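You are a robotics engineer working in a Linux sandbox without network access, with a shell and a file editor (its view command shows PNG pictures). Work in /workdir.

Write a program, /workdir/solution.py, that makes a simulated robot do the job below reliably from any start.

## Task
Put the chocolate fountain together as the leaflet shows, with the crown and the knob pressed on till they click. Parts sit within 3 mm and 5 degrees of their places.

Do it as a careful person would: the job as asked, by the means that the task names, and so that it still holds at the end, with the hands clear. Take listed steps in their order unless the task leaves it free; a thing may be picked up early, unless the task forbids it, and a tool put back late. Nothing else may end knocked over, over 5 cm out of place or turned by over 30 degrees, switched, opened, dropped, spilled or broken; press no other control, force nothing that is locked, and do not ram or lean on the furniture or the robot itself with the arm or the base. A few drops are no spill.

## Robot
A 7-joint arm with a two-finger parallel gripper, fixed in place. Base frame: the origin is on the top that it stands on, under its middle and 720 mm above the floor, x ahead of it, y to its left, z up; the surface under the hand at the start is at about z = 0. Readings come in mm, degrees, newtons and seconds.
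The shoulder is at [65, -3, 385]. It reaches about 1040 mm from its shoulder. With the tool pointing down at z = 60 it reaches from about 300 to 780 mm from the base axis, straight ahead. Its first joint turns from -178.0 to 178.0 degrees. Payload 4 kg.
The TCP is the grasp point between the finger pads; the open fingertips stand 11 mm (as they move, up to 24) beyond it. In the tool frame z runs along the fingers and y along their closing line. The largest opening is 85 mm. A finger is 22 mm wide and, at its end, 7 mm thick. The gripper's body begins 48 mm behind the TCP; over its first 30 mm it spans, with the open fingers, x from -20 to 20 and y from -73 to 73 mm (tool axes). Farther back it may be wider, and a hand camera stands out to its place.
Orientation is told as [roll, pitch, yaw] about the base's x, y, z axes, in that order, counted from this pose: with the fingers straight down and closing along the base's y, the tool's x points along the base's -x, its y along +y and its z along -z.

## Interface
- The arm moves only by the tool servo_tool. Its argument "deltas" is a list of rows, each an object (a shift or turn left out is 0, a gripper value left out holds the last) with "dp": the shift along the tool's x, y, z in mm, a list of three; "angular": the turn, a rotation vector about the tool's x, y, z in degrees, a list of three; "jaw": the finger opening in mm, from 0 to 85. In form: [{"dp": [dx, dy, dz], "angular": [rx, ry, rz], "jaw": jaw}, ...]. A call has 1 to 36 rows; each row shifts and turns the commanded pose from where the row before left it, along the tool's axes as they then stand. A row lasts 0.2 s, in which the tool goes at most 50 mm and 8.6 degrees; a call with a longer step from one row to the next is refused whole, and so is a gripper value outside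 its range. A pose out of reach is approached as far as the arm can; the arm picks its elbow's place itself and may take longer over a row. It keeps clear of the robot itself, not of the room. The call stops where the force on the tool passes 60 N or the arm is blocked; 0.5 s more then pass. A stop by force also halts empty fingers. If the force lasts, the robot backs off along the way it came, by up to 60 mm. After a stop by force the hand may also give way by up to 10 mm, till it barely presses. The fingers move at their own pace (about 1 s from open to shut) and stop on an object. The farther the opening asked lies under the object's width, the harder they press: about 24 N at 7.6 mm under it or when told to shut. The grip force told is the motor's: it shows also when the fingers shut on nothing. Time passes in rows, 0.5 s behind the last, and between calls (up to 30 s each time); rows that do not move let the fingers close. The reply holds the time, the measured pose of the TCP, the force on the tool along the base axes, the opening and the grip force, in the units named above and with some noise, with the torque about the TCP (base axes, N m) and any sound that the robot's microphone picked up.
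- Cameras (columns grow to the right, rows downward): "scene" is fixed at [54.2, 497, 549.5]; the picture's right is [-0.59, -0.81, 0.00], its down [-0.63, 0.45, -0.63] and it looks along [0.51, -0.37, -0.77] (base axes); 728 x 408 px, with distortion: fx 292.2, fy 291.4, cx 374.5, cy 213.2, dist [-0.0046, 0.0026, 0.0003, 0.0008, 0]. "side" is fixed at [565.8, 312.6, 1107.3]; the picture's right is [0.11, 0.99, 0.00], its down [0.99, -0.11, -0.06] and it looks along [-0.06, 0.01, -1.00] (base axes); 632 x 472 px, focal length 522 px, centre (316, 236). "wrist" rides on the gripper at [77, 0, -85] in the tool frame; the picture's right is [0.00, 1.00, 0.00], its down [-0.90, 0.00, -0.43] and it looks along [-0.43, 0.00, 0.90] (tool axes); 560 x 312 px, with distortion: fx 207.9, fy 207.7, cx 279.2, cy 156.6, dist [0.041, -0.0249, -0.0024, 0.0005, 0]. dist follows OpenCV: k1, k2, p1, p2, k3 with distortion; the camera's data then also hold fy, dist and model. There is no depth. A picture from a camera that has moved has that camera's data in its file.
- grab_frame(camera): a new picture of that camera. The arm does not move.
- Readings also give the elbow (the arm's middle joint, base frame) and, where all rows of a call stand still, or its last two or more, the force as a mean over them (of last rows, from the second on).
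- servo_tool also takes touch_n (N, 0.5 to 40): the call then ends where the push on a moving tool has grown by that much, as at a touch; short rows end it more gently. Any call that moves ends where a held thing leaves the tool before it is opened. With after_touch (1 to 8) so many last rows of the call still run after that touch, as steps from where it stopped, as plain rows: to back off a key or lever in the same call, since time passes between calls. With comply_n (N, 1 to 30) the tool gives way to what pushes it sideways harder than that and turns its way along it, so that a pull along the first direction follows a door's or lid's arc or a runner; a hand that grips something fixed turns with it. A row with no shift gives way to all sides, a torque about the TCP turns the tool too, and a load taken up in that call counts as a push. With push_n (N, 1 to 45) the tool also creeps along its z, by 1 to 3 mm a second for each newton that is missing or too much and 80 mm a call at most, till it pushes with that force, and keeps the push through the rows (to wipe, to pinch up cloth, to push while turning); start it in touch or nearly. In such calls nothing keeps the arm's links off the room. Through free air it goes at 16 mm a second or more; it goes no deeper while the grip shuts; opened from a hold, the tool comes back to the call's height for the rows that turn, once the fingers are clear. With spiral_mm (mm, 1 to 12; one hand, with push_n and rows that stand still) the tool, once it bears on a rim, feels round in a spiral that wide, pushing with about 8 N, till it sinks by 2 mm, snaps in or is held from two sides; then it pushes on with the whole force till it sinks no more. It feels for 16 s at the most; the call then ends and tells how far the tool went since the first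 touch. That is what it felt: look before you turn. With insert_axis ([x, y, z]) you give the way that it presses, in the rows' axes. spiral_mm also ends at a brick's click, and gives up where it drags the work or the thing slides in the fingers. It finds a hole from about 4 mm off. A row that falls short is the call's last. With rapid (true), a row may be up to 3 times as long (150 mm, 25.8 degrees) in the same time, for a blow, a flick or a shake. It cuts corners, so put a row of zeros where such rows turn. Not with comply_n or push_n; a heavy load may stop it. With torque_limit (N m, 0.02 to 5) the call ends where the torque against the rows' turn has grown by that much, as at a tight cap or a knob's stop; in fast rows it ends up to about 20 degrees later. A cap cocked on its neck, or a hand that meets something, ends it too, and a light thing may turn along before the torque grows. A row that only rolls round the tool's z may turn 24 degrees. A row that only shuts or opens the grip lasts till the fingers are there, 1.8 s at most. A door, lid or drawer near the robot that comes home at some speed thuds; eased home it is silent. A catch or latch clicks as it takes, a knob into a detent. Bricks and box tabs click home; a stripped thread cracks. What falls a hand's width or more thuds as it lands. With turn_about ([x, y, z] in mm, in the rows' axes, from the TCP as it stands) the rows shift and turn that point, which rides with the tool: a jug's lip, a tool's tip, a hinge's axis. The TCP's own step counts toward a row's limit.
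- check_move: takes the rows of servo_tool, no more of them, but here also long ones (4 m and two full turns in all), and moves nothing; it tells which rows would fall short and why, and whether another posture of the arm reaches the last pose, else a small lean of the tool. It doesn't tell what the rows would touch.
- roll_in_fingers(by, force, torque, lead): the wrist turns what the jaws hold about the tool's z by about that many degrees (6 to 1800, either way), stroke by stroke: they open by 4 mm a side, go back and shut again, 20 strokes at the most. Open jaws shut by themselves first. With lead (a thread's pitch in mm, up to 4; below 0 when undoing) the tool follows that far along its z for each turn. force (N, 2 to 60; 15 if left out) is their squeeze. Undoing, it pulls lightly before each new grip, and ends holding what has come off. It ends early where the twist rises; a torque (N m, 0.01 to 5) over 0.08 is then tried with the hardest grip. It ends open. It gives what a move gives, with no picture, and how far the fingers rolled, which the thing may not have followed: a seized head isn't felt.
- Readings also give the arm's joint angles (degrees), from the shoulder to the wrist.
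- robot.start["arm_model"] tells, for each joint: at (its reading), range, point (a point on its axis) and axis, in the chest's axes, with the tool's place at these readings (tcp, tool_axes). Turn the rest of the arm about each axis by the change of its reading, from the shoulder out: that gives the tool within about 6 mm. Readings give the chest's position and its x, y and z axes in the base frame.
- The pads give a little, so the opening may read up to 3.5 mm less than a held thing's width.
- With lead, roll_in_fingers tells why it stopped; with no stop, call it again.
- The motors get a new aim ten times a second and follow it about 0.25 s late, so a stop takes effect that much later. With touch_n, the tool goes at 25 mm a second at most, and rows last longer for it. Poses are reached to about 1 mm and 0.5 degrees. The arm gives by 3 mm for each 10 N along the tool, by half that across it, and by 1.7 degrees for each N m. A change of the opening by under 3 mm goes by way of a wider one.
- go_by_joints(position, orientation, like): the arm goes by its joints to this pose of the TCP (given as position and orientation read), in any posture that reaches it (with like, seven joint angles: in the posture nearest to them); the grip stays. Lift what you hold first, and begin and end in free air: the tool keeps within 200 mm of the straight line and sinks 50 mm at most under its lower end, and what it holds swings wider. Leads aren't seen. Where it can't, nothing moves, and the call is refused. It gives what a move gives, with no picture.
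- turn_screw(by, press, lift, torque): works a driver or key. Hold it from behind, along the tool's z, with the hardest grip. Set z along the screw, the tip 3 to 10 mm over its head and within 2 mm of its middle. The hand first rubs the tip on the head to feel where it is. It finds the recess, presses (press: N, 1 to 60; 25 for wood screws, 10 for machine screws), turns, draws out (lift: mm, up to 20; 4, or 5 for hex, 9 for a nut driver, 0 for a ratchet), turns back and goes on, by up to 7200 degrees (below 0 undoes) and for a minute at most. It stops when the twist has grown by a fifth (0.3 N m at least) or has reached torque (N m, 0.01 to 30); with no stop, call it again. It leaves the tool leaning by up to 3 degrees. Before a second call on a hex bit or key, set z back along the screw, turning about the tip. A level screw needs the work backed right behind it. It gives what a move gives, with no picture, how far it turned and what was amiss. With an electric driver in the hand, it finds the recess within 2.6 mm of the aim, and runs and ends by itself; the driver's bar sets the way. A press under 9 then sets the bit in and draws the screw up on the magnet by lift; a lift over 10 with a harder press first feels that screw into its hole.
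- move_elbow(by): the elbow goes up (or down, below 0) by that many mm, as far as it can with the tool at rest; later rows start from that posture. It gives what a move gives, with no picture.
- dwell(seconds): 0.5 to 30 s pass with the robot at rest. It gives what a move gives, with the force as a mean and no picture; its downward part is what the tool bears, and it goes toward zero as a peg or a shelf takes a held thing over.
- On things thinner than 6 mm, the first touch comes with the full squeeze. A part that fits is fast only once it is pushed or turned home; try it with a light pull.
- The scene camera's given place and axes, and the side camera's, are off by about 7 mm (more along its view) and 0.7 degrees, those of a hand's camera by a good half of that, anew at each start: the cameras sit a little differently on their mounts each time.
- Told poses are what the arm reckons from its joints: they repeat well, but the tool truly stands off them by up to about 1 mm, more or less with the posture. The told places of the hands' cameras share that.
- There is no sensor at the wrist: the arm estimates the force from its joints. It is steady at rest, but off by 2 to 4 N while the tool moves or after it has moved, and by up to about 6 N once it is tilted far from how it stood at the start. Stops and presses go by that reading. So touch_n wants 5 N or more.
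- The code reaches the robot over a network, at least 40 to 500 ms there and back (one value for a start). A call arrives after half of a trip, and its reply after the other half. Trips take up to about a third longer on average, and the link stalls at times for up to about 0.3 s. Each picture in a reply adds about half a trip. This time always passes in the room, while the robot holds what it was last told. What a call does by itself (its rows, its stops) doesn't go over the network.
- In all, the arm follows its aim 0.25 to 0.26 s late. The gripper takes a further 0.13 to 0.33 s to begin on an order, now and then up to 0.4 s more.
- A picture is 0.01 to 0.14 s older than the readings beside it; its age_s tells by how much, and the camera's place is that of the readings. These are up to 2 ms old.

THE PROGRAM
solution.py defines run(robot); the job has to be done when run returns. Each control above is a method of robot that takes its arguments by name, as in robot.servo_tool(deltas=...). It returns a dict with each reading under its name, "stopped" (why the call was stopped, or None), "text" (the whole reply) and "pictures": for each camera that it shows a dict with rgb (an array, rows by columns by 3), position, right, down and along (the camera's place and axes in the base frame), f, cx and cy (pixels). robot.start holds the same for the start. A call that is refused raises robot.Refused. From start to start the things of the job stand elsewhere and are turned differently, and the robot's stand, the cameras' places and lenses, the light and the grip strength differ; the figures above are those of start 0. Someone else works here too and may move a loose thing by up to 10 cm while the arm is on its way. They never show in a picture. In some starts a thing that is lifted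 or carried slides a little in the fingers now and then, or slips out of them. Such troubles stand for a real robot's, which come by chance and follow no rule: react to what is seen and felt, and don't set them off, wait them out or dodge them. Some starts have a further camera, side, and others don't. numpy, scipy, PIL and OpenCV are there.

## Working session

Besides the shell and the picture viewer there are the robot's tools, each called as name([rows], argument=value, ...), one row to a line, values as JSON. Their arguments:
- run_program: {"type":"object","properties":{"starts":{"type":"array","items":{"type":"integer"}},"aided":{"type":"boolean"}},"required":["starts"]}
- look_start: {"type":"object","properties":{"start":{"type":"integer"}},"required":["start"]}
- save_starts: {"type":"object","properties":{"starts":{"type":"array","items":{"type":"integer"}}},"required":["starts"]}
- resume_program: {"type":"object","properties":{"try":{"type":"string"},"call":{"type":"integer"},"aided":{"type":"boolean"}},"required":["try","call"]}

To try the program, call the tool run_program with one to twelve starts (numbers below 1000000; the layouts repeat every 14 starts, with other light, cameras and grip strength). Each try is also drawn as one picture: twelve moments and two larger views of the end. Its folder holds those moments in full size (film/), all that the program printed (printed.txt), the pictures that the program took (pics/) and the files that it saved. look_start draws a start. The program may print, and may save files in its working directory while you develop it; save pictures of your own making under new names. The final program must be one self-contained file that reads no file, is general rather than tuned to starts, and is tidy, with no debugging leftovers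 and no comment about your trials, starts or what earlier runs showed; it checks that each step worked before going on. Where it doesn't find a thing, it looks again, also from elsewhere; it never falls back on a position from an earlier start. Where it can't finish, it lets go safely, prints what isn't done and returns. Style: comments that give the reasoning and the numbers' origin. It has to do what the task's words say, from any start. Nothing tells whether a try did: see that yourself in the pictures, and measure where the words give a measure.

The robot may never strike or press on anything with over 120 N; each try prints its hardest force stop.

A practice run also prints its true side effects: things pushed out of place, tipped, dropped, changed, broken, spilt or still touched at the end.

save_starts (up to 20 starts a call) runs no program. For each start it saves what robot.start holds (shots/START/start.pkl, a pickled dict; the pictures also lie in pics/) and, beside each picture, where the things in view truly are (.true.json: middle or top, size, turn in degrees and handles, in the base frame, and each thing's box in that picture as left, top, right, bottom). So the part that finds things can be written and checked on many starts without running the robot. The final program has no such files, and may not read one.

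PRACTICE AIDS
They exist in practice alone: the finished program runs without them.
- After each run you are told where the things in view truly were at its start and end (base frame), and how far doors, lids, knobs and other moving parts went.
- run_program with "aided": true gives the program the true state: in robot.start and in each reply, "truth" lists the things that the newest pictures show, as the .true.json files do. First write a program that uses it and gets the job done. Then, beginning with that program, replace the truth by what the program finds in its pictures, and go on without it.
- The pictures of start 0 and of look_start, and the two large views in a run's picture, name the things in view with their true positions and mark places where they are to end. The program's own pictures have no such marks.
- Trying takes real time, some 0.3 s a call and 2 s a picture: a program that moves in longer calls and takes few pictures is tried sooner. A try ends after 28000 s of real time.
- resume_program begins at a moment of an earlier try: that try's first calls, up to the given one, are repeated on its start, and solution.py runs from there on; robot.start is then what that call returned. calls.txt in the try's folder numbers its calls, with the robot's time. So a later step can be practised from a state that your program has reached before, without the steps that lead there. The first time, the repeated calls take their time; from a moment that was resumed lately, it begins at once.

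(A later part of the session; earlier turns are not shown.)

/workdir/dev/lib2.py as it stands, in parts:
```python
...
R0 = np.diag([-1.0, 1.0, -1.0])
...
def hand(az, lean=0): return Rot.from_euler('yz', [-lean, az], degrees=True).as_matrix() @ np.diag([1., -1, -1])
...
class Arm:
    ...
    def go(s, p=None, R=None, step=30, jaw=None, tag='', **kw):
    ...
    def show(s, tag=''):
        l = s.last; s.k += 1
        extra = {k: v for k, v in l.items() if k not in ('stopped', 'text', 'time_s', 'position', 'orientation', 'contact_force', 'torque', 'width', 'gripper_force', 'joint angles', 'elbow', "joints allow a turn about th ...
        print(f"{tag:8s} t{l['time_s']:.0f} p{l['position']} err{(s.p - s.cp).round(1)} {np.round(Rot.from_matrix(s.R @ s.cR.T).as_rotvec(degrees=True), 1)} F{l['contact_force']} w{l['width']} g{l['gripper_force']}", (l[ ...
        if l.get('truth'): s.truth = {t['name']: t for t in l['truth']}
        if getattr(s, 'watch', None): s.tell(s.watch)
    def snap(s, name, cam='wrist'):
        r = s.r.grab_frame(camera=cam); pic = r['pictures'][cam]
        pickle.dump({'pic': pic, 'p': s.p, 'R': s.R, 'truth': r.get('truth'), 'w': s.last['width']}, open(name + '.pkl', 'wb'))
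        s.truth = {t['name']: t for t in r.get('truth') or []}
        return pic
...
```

```bash
cd /workdir; for d in runs/*_start1 runs/*_start2; do grep -A200 -E "^(knob|crown|auger) " $d/printed.txt | awk '/TRUE/{sub(/.*TRUE [a-z ]*/,""); printf " | %s", $0; next}{printf "\n%s", $0}' | sed -E 's/ w[0-9.]+ g[0-9.]+//; s/\] \[[-0-9. ]*\] F/] F/' | cut -c1-210; done
```

```text
knob 1798058647.3380973
         t8 p[509.2, 163.3, 200.3] err[0.2 0.3 0.3] F[-1.3, -0.5, -0.4]  
         t9 p[508.1, 163.5, 87.5] err[-0.9  0.5 -0.1] F[-0.8, -0.7, -0.1]  
         t11 p[508.7, 163.9, 37.9] err[-0.3  0.9  0.3] F[-0.5, -1.6, 1.7]  
grip0    t13 p[508.9, 164.0, 38.4] err[-0.1  1.   0.8] F[-0.2, -1.5, 0.6]  {'mean force': [-0.16, -1.29, 0.67]}
         t15 p[509.2, 163.8, 63.2] err[0.2 0.8 0.6] F[-0.3, -0.4, -1.5]  
         t16 p[508.8, 163.2, 200.9] err[-0.2  0.2  0.9] F[-0.7, 0.0, -1.6]  
         t18 p[477.6, 323.4, 199.3] err[0.1 0.4 0.7] F[-0.4, -0.7, 0.1]   | ([478.0, 324.0, 179.0], 63.0, 0, [170.0, 189.0])
         t20 p[478.2, 323.5, 73.5] err[ 0.7  0.5 -0.1] F[-0.9, -1.0, 0.5]   | ([478.0, 324.0, 54.0], 63.0, 0, [44.0, 63.0])
z10      t22 p[477.4, 323.3, 69.1] err[-0.1  0.3  0.5] F[0.0, -1.4, -0.4]   | ([478.0, 324.0, 49.0], 63.0, 0, [40.0, 59.0])
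z6       t23 p[478.5, 323.1, 67.6] err[1.  0.1 3. ] F[0.1, -2.2, 5.0]   | ([479.0, 323.0, 48.0], 63.0, 0, [38.0, 57.0])
z4       t24 p[478.8, 322.8, 67.2] err[ 1.3 -0.2  4.6] F[-1.0, -2.9, 7.1]   | ([479.0, 323.0, 47.0], 63.0, 0, [38.0, 57.0])
z2       t25 p[479.4, 322.2, 65.5] err[ 1.9 -0.8  4.9] F[-0.7, -3.0, 1.8]   | ([480.0, 322.0, 46.0], 63.0, 0, [36.0, 55.0])
z1       t26 p[478.7, 322.5, 60.5] err[ 1.2 -0.5  0.9] F[0.2, -3.6, 0.7]   | ([479.0, 322.0, 41.0], 63.0, 0, [31.0, 50.0])
z0       t26 p[478.7, 322.5, 60.2] err[ 1.2 -0.5  1.6] F[-0.1, -4.6, 2.5]   | ([479.0, 322.0, 41.0], 63.0, 0, [31.0, 50.0])
z-1      t27 p[479.1, 321.9, 59.4] err[ 1.6 -1.1  1.8] F[-0.1, -5.0, 3.6]  {'heard': 'snap'} | ([479.0, 322.0, 40.0], 63.0, 0, [30.0, 49.0])
z-2      t28 p[479.0, 321.9, 59.4] err[ 1.5 -1.1  2.8] F[0.9, -4.6, 4.1]   | ([479.0, 322.0, 40.0], 63.0, 0, [30.0, 49.0])
z-3      t29 p[479.0, 321.9, 59.4] err[ 1.5 -1.1  3.8] F[0.4, -5.3, 6.3]   | ([479.0, 322.0, 40.0], 63.0, 0, [30.0, 49.0])
z-4      t29 p[479.0, 321.9, 59.4] err[ 1.5 -1.1  4.8] F[-0.1, -6.0, 8.1]   | ([479.0, 322.0, 40.0], 63.0, 0, [30.0, 49.0])
z-5      t30 p[479.0, 321.9, 59.4] err[ 1.5 -1.1  5.8] F[-0.6, -6.6, 10.1]   | ([479.0, 322.0, 40.0], 63.0, 0, [30.0, 49.0])
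z-6      t31 p[479.0, 321.9, 59.4] err[ 1.5 -1.1  6.8] F[-1.3, -6.8, 12.1]   | ([479.0, 322.0, 40.0], 63.0, 0, [30.0, 49.0])
pull
z0       t33 p[479.0, 321.9, 59.4] err[ 1.5 -1.1  0.8] F[1.9, -3.8, 0.4]   | ([479.0, 322.0, 40.0], 63.0, 0, [30.0, 49.0])
z2       t34 p[479.0, 321.9, 59.4] err[ 1.5 -1.1 -1.2] F[3.0, -3.1, -3.7]   | ([479.0, 322.0, 40.0], 63.0, 0, [30.0, 49.0])
z4       t35 p[478.7, 322.1, 61.5] err[ 1.2 -0.9 -1.1] F[2.1, -2.2, -5.0]   | ([479.0, 322.0, 42.0], 63.0, 1, [32.0, 51.0])
z6       t36 p[478.3, 322.5, 62.9] err[ 0.8 -0.5 -1.7] F[1.4, -1.9, -4.9]   | ([479.0, 322.0, 43.0], 63.0, 1, [33.0, 53.0])
z8       t37 p[477.9, 322.9, 65.4] err[ 0.4 -0.1 -1.2] F[1.5, -1.7, -5.4]   | ([478.0, 323.0, 46.0], 64.0, 2, [36.0, 56.0])
z10      t38 p[477.4, 323.5, 67.5] err[-0.1  0.5 -1.1] F[-0.4, -0.1, -5.6]   | ([478.0, 324.0, 48.0], 64.0, 3, [38.0, 58.0])
z12      t38 p[477.2, 323.7, 69.0] err[-0.3  0.7 -1.6] F[-1.9, 0.5, -6.2]   | ([477.0, 324.0, 49.0], 64.0, 3, [39.0, 60.0])
z16      t40 p[476.3, 324.6, 72.7] err[-1.2  1.6 -1.9] F[-2.8, 0.4, -7.4]   | ([476.0, 324.0, 53.0], 64.0, 5, [42.0, 63.0])
z20      t41 p[475.7, 324.3, 76.1] err[-1.8  1.3 -2.5] F[-4.0, 1.0, -7.6]   | ([476.0, 325.0, 56.0], 64.0, 6, [45.0, 67.0])
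offset 1.5
         t42 p[477.4, 323.9, 71.9] err[-1.4  1.6 -1.7] F[-6.3, 0.8, -5.3]   | ([477.0, 324.0, 52.0], 64.0, 4, [42.0, 63.0])
in       t45 p[480.1, 322.5, 59.6] err[1.3 0.2 5. ] F[-1.0, -2.9, 8.3]   | ([480.0, 323.0, 40.0], 64.0, 0, [30.0, 49.0])
out      t47 p[476.1, 324.6, 76.3] err[-2.7  2.4 -2.3] F[-3.3, 0.1, -7.7]   | ([476.0, 325.0, 56.0], 64.0, 6, [45.0, 67.0])
offset 2.5
         t48 p[477.8, 323.8, 71.8] err[-1.9  2.1 -1.8] F[-3.7, 1.5, -5.1]   | ([478.0, 324.0, 52.0], 64.0, 4, [41.0, 62.0])
in       t51 p[480.6, 322.2, 59.8] err[0.9 0.4 5.2] F[-2.1, -3.9, 9.7]   | ([481.0, 322.0, 40.0], 64.0, 0, [30.0, 49.0])
out      t54 p[477.1, 324.0, 75.0] err[-2.6  2.2 -3.6] F[-5.1, 1.1, -7.6]   | ([477.0, 324.0, 55.0], 65.0, 5, [44.0, 65.0])
offset 3.5
         t54 p[477.9, 323.2, 71.7] err[-2.7  1.9 -1.9] F[-4.8, 1.1, -4.8]   | ([478.0, 323.0, 51.0], 65.0, 4, [41.0, 62.0])
in       t57 p[481.2, 321.8, 59.8] err[0.6 0.6 5.2] F[-6.6, -3.2, 10.2]   | ([481.0, 322.0, 40.0], 65.0, 0, [30.0, 49.0])
out      t60 p[477.8, 322.4, 76.8] err[-2.8  1.1 -1.8] F[-3.1, 1.3, -7.1]   | ([478.0, 323.0, 56.0], 65.0, 6, [45.0, 67.0])
         t60 p[478.8, 322.0, 73.6] err[ 1.3 -1.   0. ] F[0.9, -1.8, -3.3]   | ([479.0, 322.0, 53.0], 65.0, 5, [42.0, 64.0])
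in       t64 p[482.0, 322.1, 59.9] err[ 4.5 -0.9  5.3] F[0.8, -6.3, 6.0]   | ([482.0, 322.0, 40.0], 65.0, 0, [30.0, 49.0])
hard     t66 p[481.8, 322.3, 55.2] err[ 4.3 -0.7 11.6] F[-2.2, -8.6, 20.8]   | ([482.0, 322.0, 40.0], 67.0, 0, [30.0, 49.0])
grip45   t68 p[481.7, 322.2, 55.5] err[ 4.2 -0.8 11.9] F[-0.4, -0.7, -0.3]  {'mean force': [-0.69, -0.87, -0.79]} | ([482.0, 322.0, 40.0], 67.0, 0, [30.0, 49.0])
time_s: 68.1
position: [481.7, 322.2, 55.5]
orientation: [0.0, 0.2, 149.8]
contact_force: [-0.4, -0.7, -0.3]
mean force: [-0.69, -0.87, -0.79]
torque: [0.1, 0.03, -0.03]
width: 44.9
gripper_force: 0.0
joint angles: [38.6, 55.8, 2.1, 88.9, -2.6, 35.3, -65.5]
elbow: [335.0, 212.9, 620.8]
joints allow a turn about the tool's z of: [150.0, -290.0]
chest position: [0.0, 0.0, 384.8]
chest axes: [[1.0, 0.0, 0.0], [0.0, 1.0, 0.0], [0.0, 0.0, 1.0]]
         t69 p[477.3, 323.5, 56.7] err[-0.2  0.5 -1.9] F[-0.6, -0.5, -1.0]   | ([482.0, 322.0, 40.0], 67.0, 0, [30.0, 49.0])
grip0    t70 p[477.9, 324.4, 57.3] err[ 0.4  1.4 -1.3] F[0.4, 1.2, -0.4]  {'mean force': [-0.08, 0.2, -0.36]} | ([482.0, 322.0, 40.0], 67.0, 0, [30.0, 49.0])
z2       t71 p[477.3, 323.1, 57.2] err[-0.2  0.1 -3.4] F[0.4, -0.1, -4.5]   | ([482.0, 321.0, 40.0], 67.0, 0, [30.0, 49.0])
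z4       t72 p[477.2, 323.2, 58.9] err[-0.3  0.2 -3.7] F[-0.9, -2.8, -5.5]   | ([481.0, 321.0, 41.0], 67.0, 0, [32.0, 51.0])
z6       t73 p[477.3, 323.9, 60.8] err[-0.2  0.9 -3.8] F[-1.9, 0.0, -6.6]   | ([481.0, 322.0, 43.0], 67.0, 1, [33.0, 53.0])
z8       t74 p[477.1, 324.3, 62.8] err[-0.4  1.3 -3.8] F[-2.9, 0.0, -7.4]   | ([481.0, 322.0, 45.0], 67.0, 2, [35.0, 55.0])
z10      t75 p[476.4, 324.1, 65.2] err[-1.1  1.1 -3.4] F[-2.1, 2.2, -7.2]   | ([480.0, 322.0, 48.0], 68.0, 3, [37.0, 58.0])
z12      t76 p[476.4, 324.6, 66.4] err[-1.1  1.6 -4.2] F[-4.3, 0.3, -7.2]   | ([480.0, 322.0, 49.0], 68.0, 3, [39.0, 59.0])
z16      t78 p[475.5, 324.6, 70.0] err[-2.   1.6 -4.6] F[-3.8, 1.5, -6.6]   | ([480.0, 322.0, 52.0], 68.0, 4, [42.0, 63.0])
1798058780.1537235

crown 1798058648.8584864
         t8 p[511.1, 102.8, 259.3] err[ 0.1 -0.2 -0.7] F[-0.9, 0.6, 0.8]  
         t10 p[523.4, 104.6, 135.7] err[12.4  1.6  0. ] F[-1.2, 1.5, -2.3] stopped in row 6: the force on the tool  {'stops so far': '1, the hardest at 76 N'}
         t14 p[530.9, 98.7, 44.2] err[19.9 -4.3  4.2] F[0.8, 0.0, 2.2]  {'stops so far': '1, the hardest at 76 N'}
grip0    t16 p[530.4, 98.7, 43.9] err[19.4 -4.3  3.9] F[-0.1, 0.1, 0.4]  {'mean force': [0.32, -0.14, 1.04], 'stops so far': '1, the hardest at 76 N'}
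         t18 p[529.7, 99.5, 69.1] err[18.7 -3.5  4.1] F[-0.5, -0.3, -0.6]  {'stops so far': '1, the hardest at 76 N'}
         t20 p[519.8, 110.0, 263.9] err[8.8 7.  3.9] F[-0.5, -0.1, -0.9]  {'stops so far': '1, the hardest at 76 N'}
         t22 p[527.4, -25.5, 268.0] err[ 9.4  6.5 11. ] F[-0.6, 1.0, 0.0]  {'stops so far': '1, the hardest at 76 N'} | ([507.0, -26.0, 245.0], 91.0, 0, [233.0, 257.0])
z12      t34 p[529.8, -27.1, 220.6] err[11.8  4.9 11.6] F[-0.8, 0.7, 2.3]  {'stops so far': '1, the hardest at 76 N'} | ([509.0, -28.0, 198.0], 91.0, 0, [186.0, 210.0])
z8       t36 p[530.1, -27.7, 216.4] err[12.1  4.3 11.4] F[-0.1, 0.9, 1.6]  {'stops so far': '1, the hardest at 76 N'} | ([510.0, -29.0, 194.0], 91.0, 0, [182.0, 206.0])
z6       t37 p[529.8, -27.7, 214.2] err[11.8  4.3 11.2] F[0.5, 0.4, 1.2]  {'stops so far': '1, the hardest at 76 N'} | ([509.0, -29.0, 191.0], 91.0, 0, [179.0, 203.0])
z4       t38 p[530.0, -27.7, 211.7] err[12.   4.3 10.7] F[0.3, 0.3, 0.6]  {'stops so far': '1, the hardest at 76 N'} | ([510.0, -29.0, 189.0], 91.0, 0, [177.0, 201.0])
z2       t39 p[530.3, -27.6, 209.9] err[12.3  4.4 10.9] F[0.3, -0.1, 0.2]  {'stops so far': '1, the hardest at 76 N'} | ([510.0, -29.0, 187.0], 91.0, 0, [175.0, 199.0])
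z1       t40 p[530.3, -27.6, 210.0] err[12.3  4.4 12. ] F[0.4, -0.2, 0.4]  {'stops so far': '1, the hardest at 76 N'} | ([510.0, -29.0, 187.0], 91.0, 0, [175.0, 199.0])
z0       t41 p[530.3, -27.7, 208.9] err[12.3  4.3 11.9] F[0.7, -0.2, 0.3]  {'stops so far': '1, the hardest at 76 N'} | ([510.0, -29.0, 186.0], 91.0, 0, [174.0, 198.0])
z-1      t42 p[530.7, -28.6, 208.8] err[12.7  3.4 12.8] F[0.1, 0.8, 2.7]  {'stops so far': '1, the hardest at 76 N'} | ([510.0, -30.0, 186.0], 91.0, 0, [174.0, 198.0])
z-2      t43 p[531.0, -28.8, 208.8] err[13.   3.2 13.8] F[-1.0, 0.7, 6.2]  {'stops so far': '1, the hardest at 76 N'} | ([510.0, -30.0, 186.0], 91.0, 0, [174.0, 198.0])
z-3      t44 p[531.3, -28.8, 208.8] err[13.3  3.2 14.8] F[-1.3, 0.7, 7.1]  {'stops so far': '1, the hardest at 76 N'} | ([511.0, -30.0, 186.0], 91.0, 0, [174.0, 198.0])
z-4      t45 p[531.1, -28.5, 208.6] err[13.1  3.5 15.6] F[-0.5, -0.4, 9.0]  {'stops so far': '1, the hardest at 76 N'} | ([510.0, -30.0, 186.0], 91.0, 1, [173.0, 198.0])
z-5      t46 p[531.9, -28.3, 208.2] err[13.9  3.7 16.2] F[-1.5, 0.2, 10.3]  {'stops so far': '1, the hardest at 76 N'} | ([511.0, -29.0, 186.0], 90.0, 1, [173.0, 198.0])
z-6      t47 p[532.0, -28.3, 207.9] err[14.   3.7 16.9] F[-1.5, 0.5, 11.8]  {'stops so far': '1, the hardest at 76 N'} | ([511.0, -29.0, 186.0], 90.0, 1, [173.0, 199.0])
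pull
z0       t49 p[530.4, -28.2, 208.3] err[12.4  3.8 11.3] F[1.1, -0.6, 0.7]  {'stops so far': '1, the hardest at 76 N'} | ([509.0, -29.0, 186.0], 90.0, 2, [172.0, 199.0]) | ([518.0, -32.0, 92.0], 93.0, 0, [9.0, 1
z2       t50 p[530.0, -28.3, 210.5] err[12.   3.7 11.5] F[0.4, -0.1, -0.6]  {'stops so far': '1, the hardest at 76 N'} | ([509.0, -29.0, 188.0], 90.0, 2, [175.0, 201.0]) | ([518.0, -32.0, 92.0], 93.0, 0, [9.0, 
z4       t52 p[530.2, -28.3, 212.1] err[12.2  3.7 11.1] F[0.4, 0.0, -0.9]  {'stops so far': '1, the hardest at 76 N'} | ([509.0, -29.0, 190.0], 90.0, 2, [176.0, 203.0]) | ([518.0, -32.0, 92.0], 93.0, 0, [9.0, 1
z8       t53 p[530.1, -28.2, 216.1] err[12.1  3.8 11.1] F[0.3, 0.1, -0.5]  {'stops so far': '1, the hardest at 76 N'} | ([509.0, -29.0, 194.0], 90.0, 2, [180.0, 207.0]) | ([518.0, -32.0, 92.0], 93.0, 0, [9.0, 1
z0       t56 p[530.6, -28.3, 208.2] err[12.6  3.7 11.2] F[-0.3, 0.1, 2.5]  {'stops so far': '1, the hardest at 76 N'} | ([509.0, -29.0, 186.0], 90.0, 2, [172.0, 199.0]) | ([518.0, -32.0, 92.0], 93.0, 0, [9.0, 1
grip70   t57 p[530.5, -28.3, 208.1] err[12.5  3.7 11.1] F[-0.1, -0.4, 1.8]  {'mean force': [-0.18, -0.31, 1.71], 'heard': 'thud', 'stops so far': '1, the hardest at 76 N'} | ([468.0, -13.0, 21.0], 19.0, 180, [9
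time_s: 57.1
position: [530.5, -28.3, 208.1]
orientation: [3.0, 2.6, 180.0]
contact_force: [-0.1, -0.4, 1.8]
mean force: [-0.18, -0.31, 1.71]
torque: [0.09, 0.21, 0.19]
width: 70.0
gripper_force: 0.1
joint angles: [21.5, 36.6, 35.2, 101.8, -24.3, 46.5, 24.2]
elbow: [297.9, 87.1, 720.9]
joints allow a turn about the tool's z of: [230.0, -230.0]
chest position: [0.0, -0.0, 384.8]
chest axes: [[1.0, 0.0, 0.0], [0.0, 1.0, 0.0], [0.0, 0.0, 1.0]]
heard: thud
stops so far: 1, the hardest at 76 N
1798058746.0551703
```

```bash
cd /workdir; for d in runs/*_start3; do grep -A200 -E "^(try 0 0)" $d/printed.txt | awk '/TRUE/{sub(/.*TRUE [a-z ]*/,""); printf " | %s", $0; next}{printf "\n%s", $0}' | sed -E 's/ w[0-9.]+ g[0-9.]+//; s/\] \[[-0-9. ]*\] F/] F/' | grep -vE "^( +t|elbow|chest|joint|time_s|width|gripper|torque)" | cut -c1-250 | head -42; done
```

```text
try 0 0
in       t24 p[388.7, 368.6, 238.9] err[-0.4  0.4  0. ] F[1.3, 1.7, 2.5] stopped in row 12: the force on the tool  | ([389.0, 368.0, 155.0], 86.0, 0, [72.0, 238.0])
short 0.9087726048999798
try 10 0
in       t29 p[388.9, 368.6, 247.3] err[-0.2  0.4  0. ] F[2.3, 1.5, 2.6] stopped in row 8: the force on the tool   | ([389.0, 369.0, 164.0], 95.0, 0, [81.0, 247.0])
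short 9.308772604899985
try 20 0
in       t34 p[388.9, 368.7, 248.0] err[-0.2  0.5  0. ] F[-0.7, -0.3, 1.8] stopped in row 9: the force on the tool   | ([389.0, 369.0, 164.0], 105.0, 0, [81.0, 247.0])
short 10.008772604899974
try 45 0
in       t39 p[389.1, 368.6, 248.7] err[0.  0.4 0. ] F[1.2, 0.1, 1.6] stopped in row 8: the force on the tool   | ([389.0, 369.0, 165.0], 130.0, 0, [82.0, 248.0])
short 10.708772604899963
try 0 1.5
in       t45 p[390.1, 368.7, 238.9] err[-0.5  0.5  0. ] F[3.5, 0.5, 3.3] stopped in row 12: the force on the tool  | ([390.0, 369.0, 155.0], 85.0, 0, [72.0, 238.0])
short 0.9087726048999798
try 0 -1.5
in       t51 p[387.7, 368.3, 238.9] err[0.1 0.1 0. ] F[2.0, 1.4, 3.2] stopped in row 12: the force on the tool  | ([388.0, 368.0, 155.0], 85.0, 0, [72.0, 238.0])
short 0.9087726048999798
try 0 3
in       t55 p[392.2, 368.3, 251.8] err[0.1 0.1 0. ] F[-0.2, -0.9, 0.8] stopped in row 7: the force on the tool   | ([392.0, 368.0, 168.0], 85.0, 0, [85.0, 251.0])
short 13.808772604899985
try 0 -3
in       t60 p[386.5, 368.4, 238.9] err[0.4 0.2 2.9] F[1.6, 0.4, 5.1]   | ([387.0, 368.0, 155.0], 84.0, 1, [72.0, 238.0])
short 0.9087726048999798
position: [387.1, 372.0, 238.4]
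orientation: [1.1, -0.6, -147.8]
contact_force: [0.6, 0.7, 3.7]
mean force: [1.54, 0.1, 9.42]
the tool went since the first touch: [-5.4, 2.7, -13.6]
stopped in row 3: it sank and bears again, or is held from two sides; the commanded pose is now the measured one
spiral   t79 p[387.1, 372.0, 238.4] err[ -5.    3.8 -15.6] F[0.6, 0.7, 3.7] stopped in row 3: it sank and bears agai {'mean force': [1.54, 0.1, 9.42], 'the tool went since the first touch': [-5.4, 2.7, -13.6]} | ([388.0, 370.0, 155.0], 80.0, 1, [72.0
up20     t81 p[387.4, 372.3, 258.5] err[-4.7  4.1  4.5] F[2.7, 1.0, 0.4]   | ([388.0, 371.0, 176.0], 80.0, 1, [92.0, 259.0])
position: [388.9, 368.2, 268.0]
orientation: [-0.1, -0.2, -135.1]
contact_force: [0.6, 1.5, 2.4]
{'stopped': None, 'text': 'would fall short: row 1 (row 1: joint 4 at its end (1 is at the shoulder); short by 282.0 mm and 0.0 degrees; no clear posture reaches the last pose from here)', 'would fall short': 'row 1 (row 1: joint 4 at its end (1 is a
{'stopped': None, 'text': 'every row is in reach', 'every row is in reach': '', 'truth': [{'name': 'chocolate fountain base', 'centre': [421.0, 366.0, 43.0], 'size': [148.0, 212.0, 85.0], 'yaw': 86.0, 'tilt': 0, 'foot_top_z': [0.0, 85.0]}, {'name': '
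position: [388.8, 368.3, 267.9]
orientation: [-0.1, -0.2, -135.2]
contact_force: [0.5, 1.8, 2.8]
out of reach, approached as far as the arm can: row 1
```

```bash
cd /workdir; cat dev/lib2.py > solution.py; cat >> solution.py <<'EOF'
def run(robot):
    a = Arm(robot); print(time.time())
    def pose(tgt, az, lean, d):
        R = hand(az, lean); return np.array(tgt, float) - R @ (np.array([77, 0, -84.]) + d * np.array([-0.43, 0, 0.9])), R
    a.go([a.cp[0], a.cp[1], 380])
    p, R = pose((440, 60, 20), 0, 10, 400)
    a.last = robot.go_by_joints(position=p.tolist(), orientation=Rot.from_matrix(R @ R0).as_euler('xyz', degrees=True).tolist(), like=[10, 25, 0, 100, 0, 45, 0]); a.cp, a.cR = p, R; a.show('home'); print(a.last['joint angles'])
    a.go(jaw=85); a.snap('v0')
    for k, v in enumerate([((440, 60, 20), 90, 0, 350), ((400, 360, 40), -45, 0, 300), ((400, 360, 40), 45, 0, 300), ((410, 650, 20), 60, 30, 330), ((410, 650, 20), 130, 25, 330), ((400, 360, 40), 135, 0, 300)]):
        a.go(*pose(*v)); print(a.last['joint angles']); a.snap(f'v{k + 1}')
    b = np.array(a.truth['chocolate fountain base']['centre']); b[2] = 50
    for k, v in enumerate([(b, 135, 20, 210), (b, 45, -20, 210), (b, -45, 0, 200), (b, 45, 25, 200)]):
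        a.go(*pose(*v)); print(a.last['joint angles']); a.snap(f'v{k + 7}')
    print(time.time())
EOF
```

```text
(no output)
```

run_program(starts=[2,4,5,6,7,8,9,10,11,12,13,17], aided=true)

```text
start 2: the program ran to its end; ended at 45 s after 24 calls; force stops 0; side effects: none; picture: runs/009_start2/film.png
truly, at the start (base frame, mm): chocolate fountain base middle [420.0, 346.0, 43.0], turned 71.0 degrees; fountain basin middle [369.0, 53.0, 27.0], turned 93.0 degrees; fountain auger middle [514.0, 38.0, 92.0], turned 93.0 degrees; fountain tower middle [518.0, -32.0, 92.0], turned 93.0 degrees; largest fountain tier middle [327.0, 602.0, 22.0], turned 84.0 degrees; large fountain tier middle [484.0, 714.0, 22.0], turned 84.0 degrees; small fountain tier middle [470.0, 577.0, 22.0], turned 84.0 degrees; smallest fountain tier middle [336.0, 741.0, 22.0], turned 84.0 degrees; fountain crown middle [511.0, 103.0, 21.0], turned 93.0 degrees; control knob middle [508.0, 170.0, 19.0], turned 93.0 degrees; leaflet middle [108.0, 450.0, 133.0], turned 88.0 degrees; teal drying board middle [403.0, 654.0, 5.0], turned 84.0 degrees
truly, at the end (base frame, mm): chocolate fountain base middle [420.0, 346.0, 43.0], turned 71.0 degrees; fountain basin middle [369.0, 53.0, 27.0], turned 93.0 degrees; fountain auger middle [514.0, 38.0, 92.0], turned 93.0 degrees; fountain tower middle [518.0, -32.0, 92.0], turned 93.0 degrees; largest fountain tier middle [327.0, 602.0, 22.0], turned 84.0 degrees; large fountain tier middle [484.0, 714.0, 22.0], turned 84.0 degrees; small fountain tier middle [470.0, 577.0, 22.0], turned 84.0 degrees; smallest fountain tier middle [336.0, 741.0, 22.0], turned 84.0 degrees; fountain crown middle [511.0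, 103.0, 21.0], turned 93.0 degrees; control knob middle [508.0, 170.0, 19.0], turned 93.0 degrees; blue drying board middle [413.0, 56.0, 12.0], turned 93.0 degrees; leaflet middle [108.0, 450.0, 133.0], turned 88.0 degrees; teal drying board middle [403.0, 654.0, 5.0], turned 84.0 degrees
1798059049.7843878
         t1 p[298.1, 411.5, 379.8] err[ 0.1 -0.3 -0.2] [0.1 0.  0. ] F[-0.3, 0.5, -0.8] w85.3 g0.1  
home     t9 p[486.0, 59.7, 308.9] err[ 0.4 -0.3  0.6] [-0.   0.  -0.1] F[-0.3, 0.8, -0.3] w85.3 g0.0  
[12.0, 15.9, 3.8, 108.1, 0.6, 46.1, -8.9]
         t10 p[486.0, 59.9, 308.8] err[ 0.4 -0.1  0.5] [-0.   0.  -0.1] F[-0.4, 0.9, 0.0] w85.3 g0.1  {'mean force': [-0.34, 0.73, -0.02]}
         t13 p[439.8, 133.2, 250.9] err[-0.2 -0.3 -0.1] [-0.1 -0.3  0.1] F[-0.1, -1.0, 0.9] w85.3 g0.2  
[5.6, 24.9, -18.7, 108.0, 10.7, 48.5, 60.4]
         t18 p[436.8, 323.0, 224.7] err[ 0.  -0.2 -1.3] [-0.1  0.1 -0. ] F[-1.0, -0.6, 0.9] w85.3 g0.1  
[50.4, 36.3, 15.8, 91.9, -11.6, 53.4, -75.6]
         t22 p[436.8, 396.6, 225.6] err[ 0.  -0.2 -0.4] [-0.1 -0.1 -0.1] F[-1.5, 0.1, -0.5] w85.3 g0.0  
[41.9, 42.0, -7.9, 79.7, 6.4, 58.7, -6.2]
         t24 p[385.3, 605.6, 236.0] err[ 0.4 -0.8 -0.9] [-0.2  0.  -0.2] F[-1.9, -0.8, -0.7] w85.3 g0.1  
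[58.6, 42.8, -6.2, 84.8, 13.7, 23.3, -13.4]
         t28 p[429.5, 626.0, 239.2] err[-0.6 -0.1 -1.3] [ 0.1 -0.1  0. ] F[-0.5, -0.1, 1.4] w85.3 g0.1  
[39.8, 70.2, -45.6, 31.2, 18.7, 78.2, 71.6]
         t30 p[362.7, 395.8, 224.8] err[-0.5 -1.  -1.2] [ 0.2 -0.1 -0.1] F[-1.0, 0.6, 0.4] w85.3 g0.0  
[30.1, 42.0, -37.5, 90.4, 28.9, 57.4, 58.7]
         t33 p[436.1, 329.8, 152.6] err[-0.5  0.4 -0.6] [ 0.1  0.  -0.1] F[0.2, 0.4, 0.6] w85.3 g0.0  
[3.7, 56.6, -46.4, 89.9, 23.0, 50.0, 84.2]
         t37 p[453.3, 380.2, 142.8] err[-0.9 -0.  -1.3] [ 0.1 -0.   0.3] F[1.0, -0.7, 0.0] w85.3 g0.0  
[40.3, 63.0, -9.6, 54.7, 8.3, 82.7, -3.4]
         t40 p[426.0, 339.5, 145.8] err[-0.4 -0.1 -0.2] [-0.1 -0.1 -0.3] F[0.4, 0.4, 0.0] w85.3 g0.0  
[50.6, 43.8, 12.5, 95.0, -12.6, 42.6, -77.4]
         t44 p[397.4, 322.8, 139.8] err[ 0.3 -0.3 -1. ] [ 0.2 -0.1  0. ] F[-1.3, 0.4, 0.1] w85.3 g0.0  
[48.0, 36.5, 6.9, 128.0, 27.1, -10.8, -26.2]
1798059134.6277494

start 4: the program ran to its end; ended at 39 s after 24 calls; force stops 0; side effects: none; picture: runs/009_start4/film.png
truly, at the start (base frame, mm): chocolate fountain base middle [412.0, 363.0, 43.0], turned 61.0 degrees; fountain basin middle [361.0, 41.0, 27.0], turned 96.0 degrees; fountain auger middle [507.0, 34.0, 92.0], turned 96.0 degrees; fountain tower middle [515.0, -36.0, 92.0], turned 96.0 degrees; largest fountain tier middle [336.0, 582.0, 22.0], turned 88.0 degrees; large fountain tier middle [485.0, 705.0, 22.0], turned 88.0 degrees; small fountain tier middle [481.0, 567.0, 22.0], turned 88.0 degrees; smallest fountain tier middle [336.0, 722.0, 22.0], turned 88.0 degrees; fountain crown middle [501.0, 99.0, 21.0], turned 96.0 degrees; control knob middle [494.0, 166.0, 19.0], turned 96.0 degrees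; leaflet middle [107.0, 408.0, 133.0], turned 88.0 degrees; teal drying board middle [408.0, 640.0, 5.0], turned 88.0 degrees
truly, at the end (base frame, mm): chocolate fountain base middle [412.0, 363.0, 43.0], turned 61.0 degrees; fountain basin middle [361.0, 41.0, 27.0], turned 96.0 degrees; fountain auger middle [507.0, 34.0, 92.0], turned 96.0 degrees; fountain tower middle [515.0, -36.0, 92.0], turned 96.0 degrees; largest fountain tier middle [336.0, 582.0, 22.0], turned 88.0 degrees; large fountain tier middle [485.0, 705.0, 22.0], turned 88.0 degrees; small fountain tier middle [481.0, 567.0, 22.0], turned 88.0 degrees; smallest fountain tier middle [336.0, 722.0, 22.0], turned 88.0 degrees; fountain crown middle [501.0, 99.0, 21.0], turned 96.0 degrees; control knob middle [494.0, 166.0, 19.0], turned 96.0 degrees; leaflet middle [107.0, 408.0, 133.0], turned 88.0 degrees; blue drying board middle [406.0, 46.0, 12.0], turned 96.0 degrees; teal drying board middle [408.0, 640.0, 5.0], turned 88.0 degrees
1798059049.993392
         t1 p[119.7, 513.0, 380.6] err[ 0.4 -0.4  0.6] [0. 0. 0.] F[-0.4, -1.3, 1.9] w85.2 g0.2  
home     t7 p[485.7, 59.4, 308.3] err[ 0.1 -0.6 -0. ] [-0.1  0.  -0.2] F[1.0, 0.4, -0.4] w85.2 g0.0  
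[13.5, 16.0, 5.7, 108.1, -0.1, 46.1, -8.3]
         t8 p[485.8, 59.6, 308.2] err[ 0.2 -0.4 -0.1] [-0.1  0.  -0.2] F[0.1, 1.6, -0.3] w85.2 g0.0  {'mean force': [0.54, 1.14, -0.08]}
         t11 p[439.7, 133.1, 251.1] err[-0.3 -0.4  0.1] [-0.2  0.2  0.3] F[1.2, -3.0, 3.5] w85.2 g0.0  
[5.2, 25.3, -19.2, 107.5, 10.8, 49.2, 60.4]
         t15 p[437.2, 322.9, 225.3] err[ 0.4 -0.3 -0.7] [-0.1  0.1 -0.1] F[2.3, -3.1, 2.4] w85.2 g0.0  
[50.2, 36.3, 15.5, 91.8, -11.4, 53.5, -75.9]
         t18 p[437.2, 396.5, 225.5] err[ 0.4 -0.3 -0.5] [0.1 0.  0. ] F[0.1, -3.0, -0.1] w85.2 g0.2  
[41.5, 42.0, -8.4, 79.8, 6.5, 58.6, -6.1]
         t21 p[385.2, 605.2, 235.5] err[ 0.3 -1.2 -1.4] [0.  0.1 0.1] F[0.5, -1.5, 1.4] w85.2 g0.1  
[58.1, 42.7, -6.7, 85.1, 14.0, 22.8, -13.3]
         t24 p[430.2, 624.8, 238.1] err[ 0.1 -1.3 -2.4] [ 0.  -0.2 -0.1] F[-0.6, -2.7, 1.0] w85.2 g0.1  
[39.5, 70.1, -45.9, 31.8, 19.1, 77.8, 71.3]
         t27 p[362.4, 396.3, 224.6] err[-0.8 -0.5 -1.4] [-0.1 -0.1 -0.1] F[1.7, -0.9, 1.5] w85.2 g0.0  
[30.2, 42.3, -37.8, 90.0, 29.2, 57.9, 58.3]
         t28 p[428.4, 347.1, 151.4] err[-0.2  0.7 -1.8] [-0.  -0.1  0.2] F[-0.2, -1.4, 0.4] w85.2 g0.1  
[6.0, 57.0, -46.5, 89.3, 23.5, 49.8, 82.2]
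         t32 p[445.9, 397.1, 143.0] err[-0.3 -0.1 -1.1] [ 0.1 -0.1 -0. ] F[0.6, -2.1, 1.8] w85.2 g0.2  
[41.8, 64.2, -10.1, 52.2, 8.2, 84.1, -5.1]
         t36 p[418.9, 357.0, 145.7] err[ 0.5  0.4 -0.3] [ 0.1 -0.4 -0.4] F[2.0, -1.8, 1.2] w85.2 g0.0  
[52.3, 44.2, 12.1, 93.9, -12.2, 42.8, -80.0]
         t39 p[389.2, 339.4, 140.0] err[ 0.1 -0.7 -0.8] [-0.1 -0.3  0.3] F[1.8, 1.0, 1.6] w85.2 g0.0  
[52.8, 36.9, 9.0, 126.9, 27.4, -9.7, -29.5]
1798059132.3229566

start 5: the program ran to its end; ended at 38 s after 24 calls; force stops 0; side effects: none; picture: runs/009_start5/film.png
truly, at the start (base frame, mm): chocolate fountain base middle [382.0, 399.0, 43.0], turned 70.0 degrees; fountain basin middle [370.0, 55.0, 27.0], turned 90.0 degrees; fountain auger middle [515.0, 33.0, 92.0], turned 90.0 degrees; fountain tower middle [515.0, -38.0, 92.0], turned 90.0 degrees; largest fountain tier middle [320.0, 602.0, 22.0], turned 90.0 degrees; large fountain tier middle [465.0, 730.0, 22.0], turned 90.0 degrees; small fountain tier middle [465.0, 592.0, 22.0], turned 90.0 degrees; smallest fountain tier middle [315.0, 742.0, 22.0], turned 90.0 degrees; fountain crown middle [515.0, 98.0, 21.0], turned 90.0 degrees; control knob middle [515.0, 165.0, 19.0], turned 90.0 degrees; blue drying board middle [415.0, 55.0, 12.0], turned 90.0 degrees
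truly, at the end (base frame, mm): chocolate fountain base middle [471.0, 423.0, 43.0], turned 71.0 degrees; fountain basin middle [370.0, 55.0, 27.0], turned 90.0 degrees; fountain auger middle [515.0, 33.0, 92.0], turned 90.0 degrees; fountain tower middle [515.0, -38.0, 92.0], turned 90.0 degrees; largest fountain tier middle [320.0, 602.0, 22.0], turned 90.0 degrees; large fountain tier middle [465.0, 730.0, 22.0], turned 90.0 degrees; small fountain tier middle [465.0, 592.0, 22.0], turned 90.0 degrees; smallest fountain tier middle [315.0, 742.0, 22.0], turned 90.0 degrees; fountain crown middle [515.0, 98.0, 21.0], turned 90.0 degrees; control knob middle [515.0, 165.0, 19.0], turned 90.0 degrees; leaflet middle [90.0, 364.0, 133.0], turned 91.0 degrees; teal drying board middle [390.0, 662.0, 5.0], turned 90.0 degrees; blue drying board middle [415.0, 55.0, 12.0], turned 90.0 degrees
1798059104.19989
         t1 p[480.6, 252.8, 380.1] err[-0.4 -0.2  0.1] [ 0.  -0.1  0. ] F[0.9, -1.2, -0.3] w85.1 g0.0  
home     t9 p[485.8, 59.9, 308.5] err[ 0.2 -0.1  0.2] [0.1 0.1 0.1] F[2.0, 0.7, 0.9] w85.1 g0.0  
[13.3, 16.0, 5.6, 108.1, -0.4, 46.2, -7.6]
         t10 p[485.6, 59.9, 308.2] err[-0.  -0.1 -0.1] [0.1 0.2 0.1] F[1.3, 0.1, 1.8] w85.1 g0.2  {'mean force': [1.58, -0.1, 1.74]}
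         t13 p[439.9, 133.4, 250.7] err[-0.1 -0.1 -0.3] [-0.2 -0.3  0. ] F[1.2, -1.6, 1.0] w85.1 g0.0  
[5.5, 25.1, -18.9, 107.9, 11.0, 48.5, 59.9]
         t17 p[436.8, 323.1, 225.4] err[ 0.  -0.1 -0.6] [ 0.   0.  -0.2] F[1.9, -1.8, 0.2] w85.1 g0.1  
[50.3, 36.2, 15.6, 91.9, -11.5, 53.4, -75.9]
         t20 p[436.9, 397.1, 225.7] err[ 0.1  0.3 -0.3] [-0.1 -0.1 -0.1] F[0.3, -0.3, 0.3] w85.1 g0.0  
[41.8, 42.1, -8.2, 79.6, 6.5, 58.8, -6.4]
         t22 p[385.1, 606.2, 236.4] err[ 0.2 -0.2 -0.5] [-0.1 -0.   0.2] F[2.1, 0.5, -0.3] w85.1 g0.2  
[58.3, 42.8, -6.6, 84.7, 14.0, 23.3, -13.3]
         t25 p[429.1, 626.5, 239.5] err[-1.   0.4 -1. ] [-0.  -0.1  0.2] F[1.9, 0.6, 0.5] w85.1 g0.1  
[40.0, 70.4, -45.9, 30.8, 19.1, 78.6, 71.6]
         t27 p[363.2, 396.1, 225.4] err[-0.  -0.7 -0.6] [ 0.3 -0.  -0.1] F[1.7, 0.2, 0.6] w85.1 g0.0  
[29.8, 42.1, -37.9, 90.3, 29.1, 57.5, 58.6]
         t28 p[398.5, 382.5, 152.4] err[-0.1  0.1 -0.8] [ 0.3 -0.2  0.2] F[0.6, -0.8, 1.1] w85.1 g0.0  
[10.7, 56.3, -46.3, 90.7, 23.4, 47.0, 77.4]
         t32 p[415.9, 433.3, 143.5] err[-0.3  0.1 -0.6] [ 0.2 -0.2 -0.2] F[1.5, -1.5, 1.0] w85.1 g0.1  
[45.9, 65.0, -10.2, 50.1, 6.9, 85.1, -8.8]
         t35 p[388.2, 392.2, 144.8] err[-0.2 -0.4 -1.2] [-0.1 -0.1 -0.2] F[1.5, -0.9, 0.5] w85.1 g0.1  
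[57.6, 45.0, 12.4, 92.4, -12.5, 44.0, -84.9]
         t38 p[358.7, 375.8, 140.0] err[-0.4 -0.3 -0.8] [ 0.1 -0.2  0.2] F[1.6, 0.5, 1.0] w85.1 g0.0  
[63.2, 37.5, 12.9, 125.5, 27.2, -8.2, -37.2]
1798059179.1081085

start 6: the program ran to its end; ended at 49 s after 24 calls; force stops 0; side effects: none; picture: runs/009_start6/film.png
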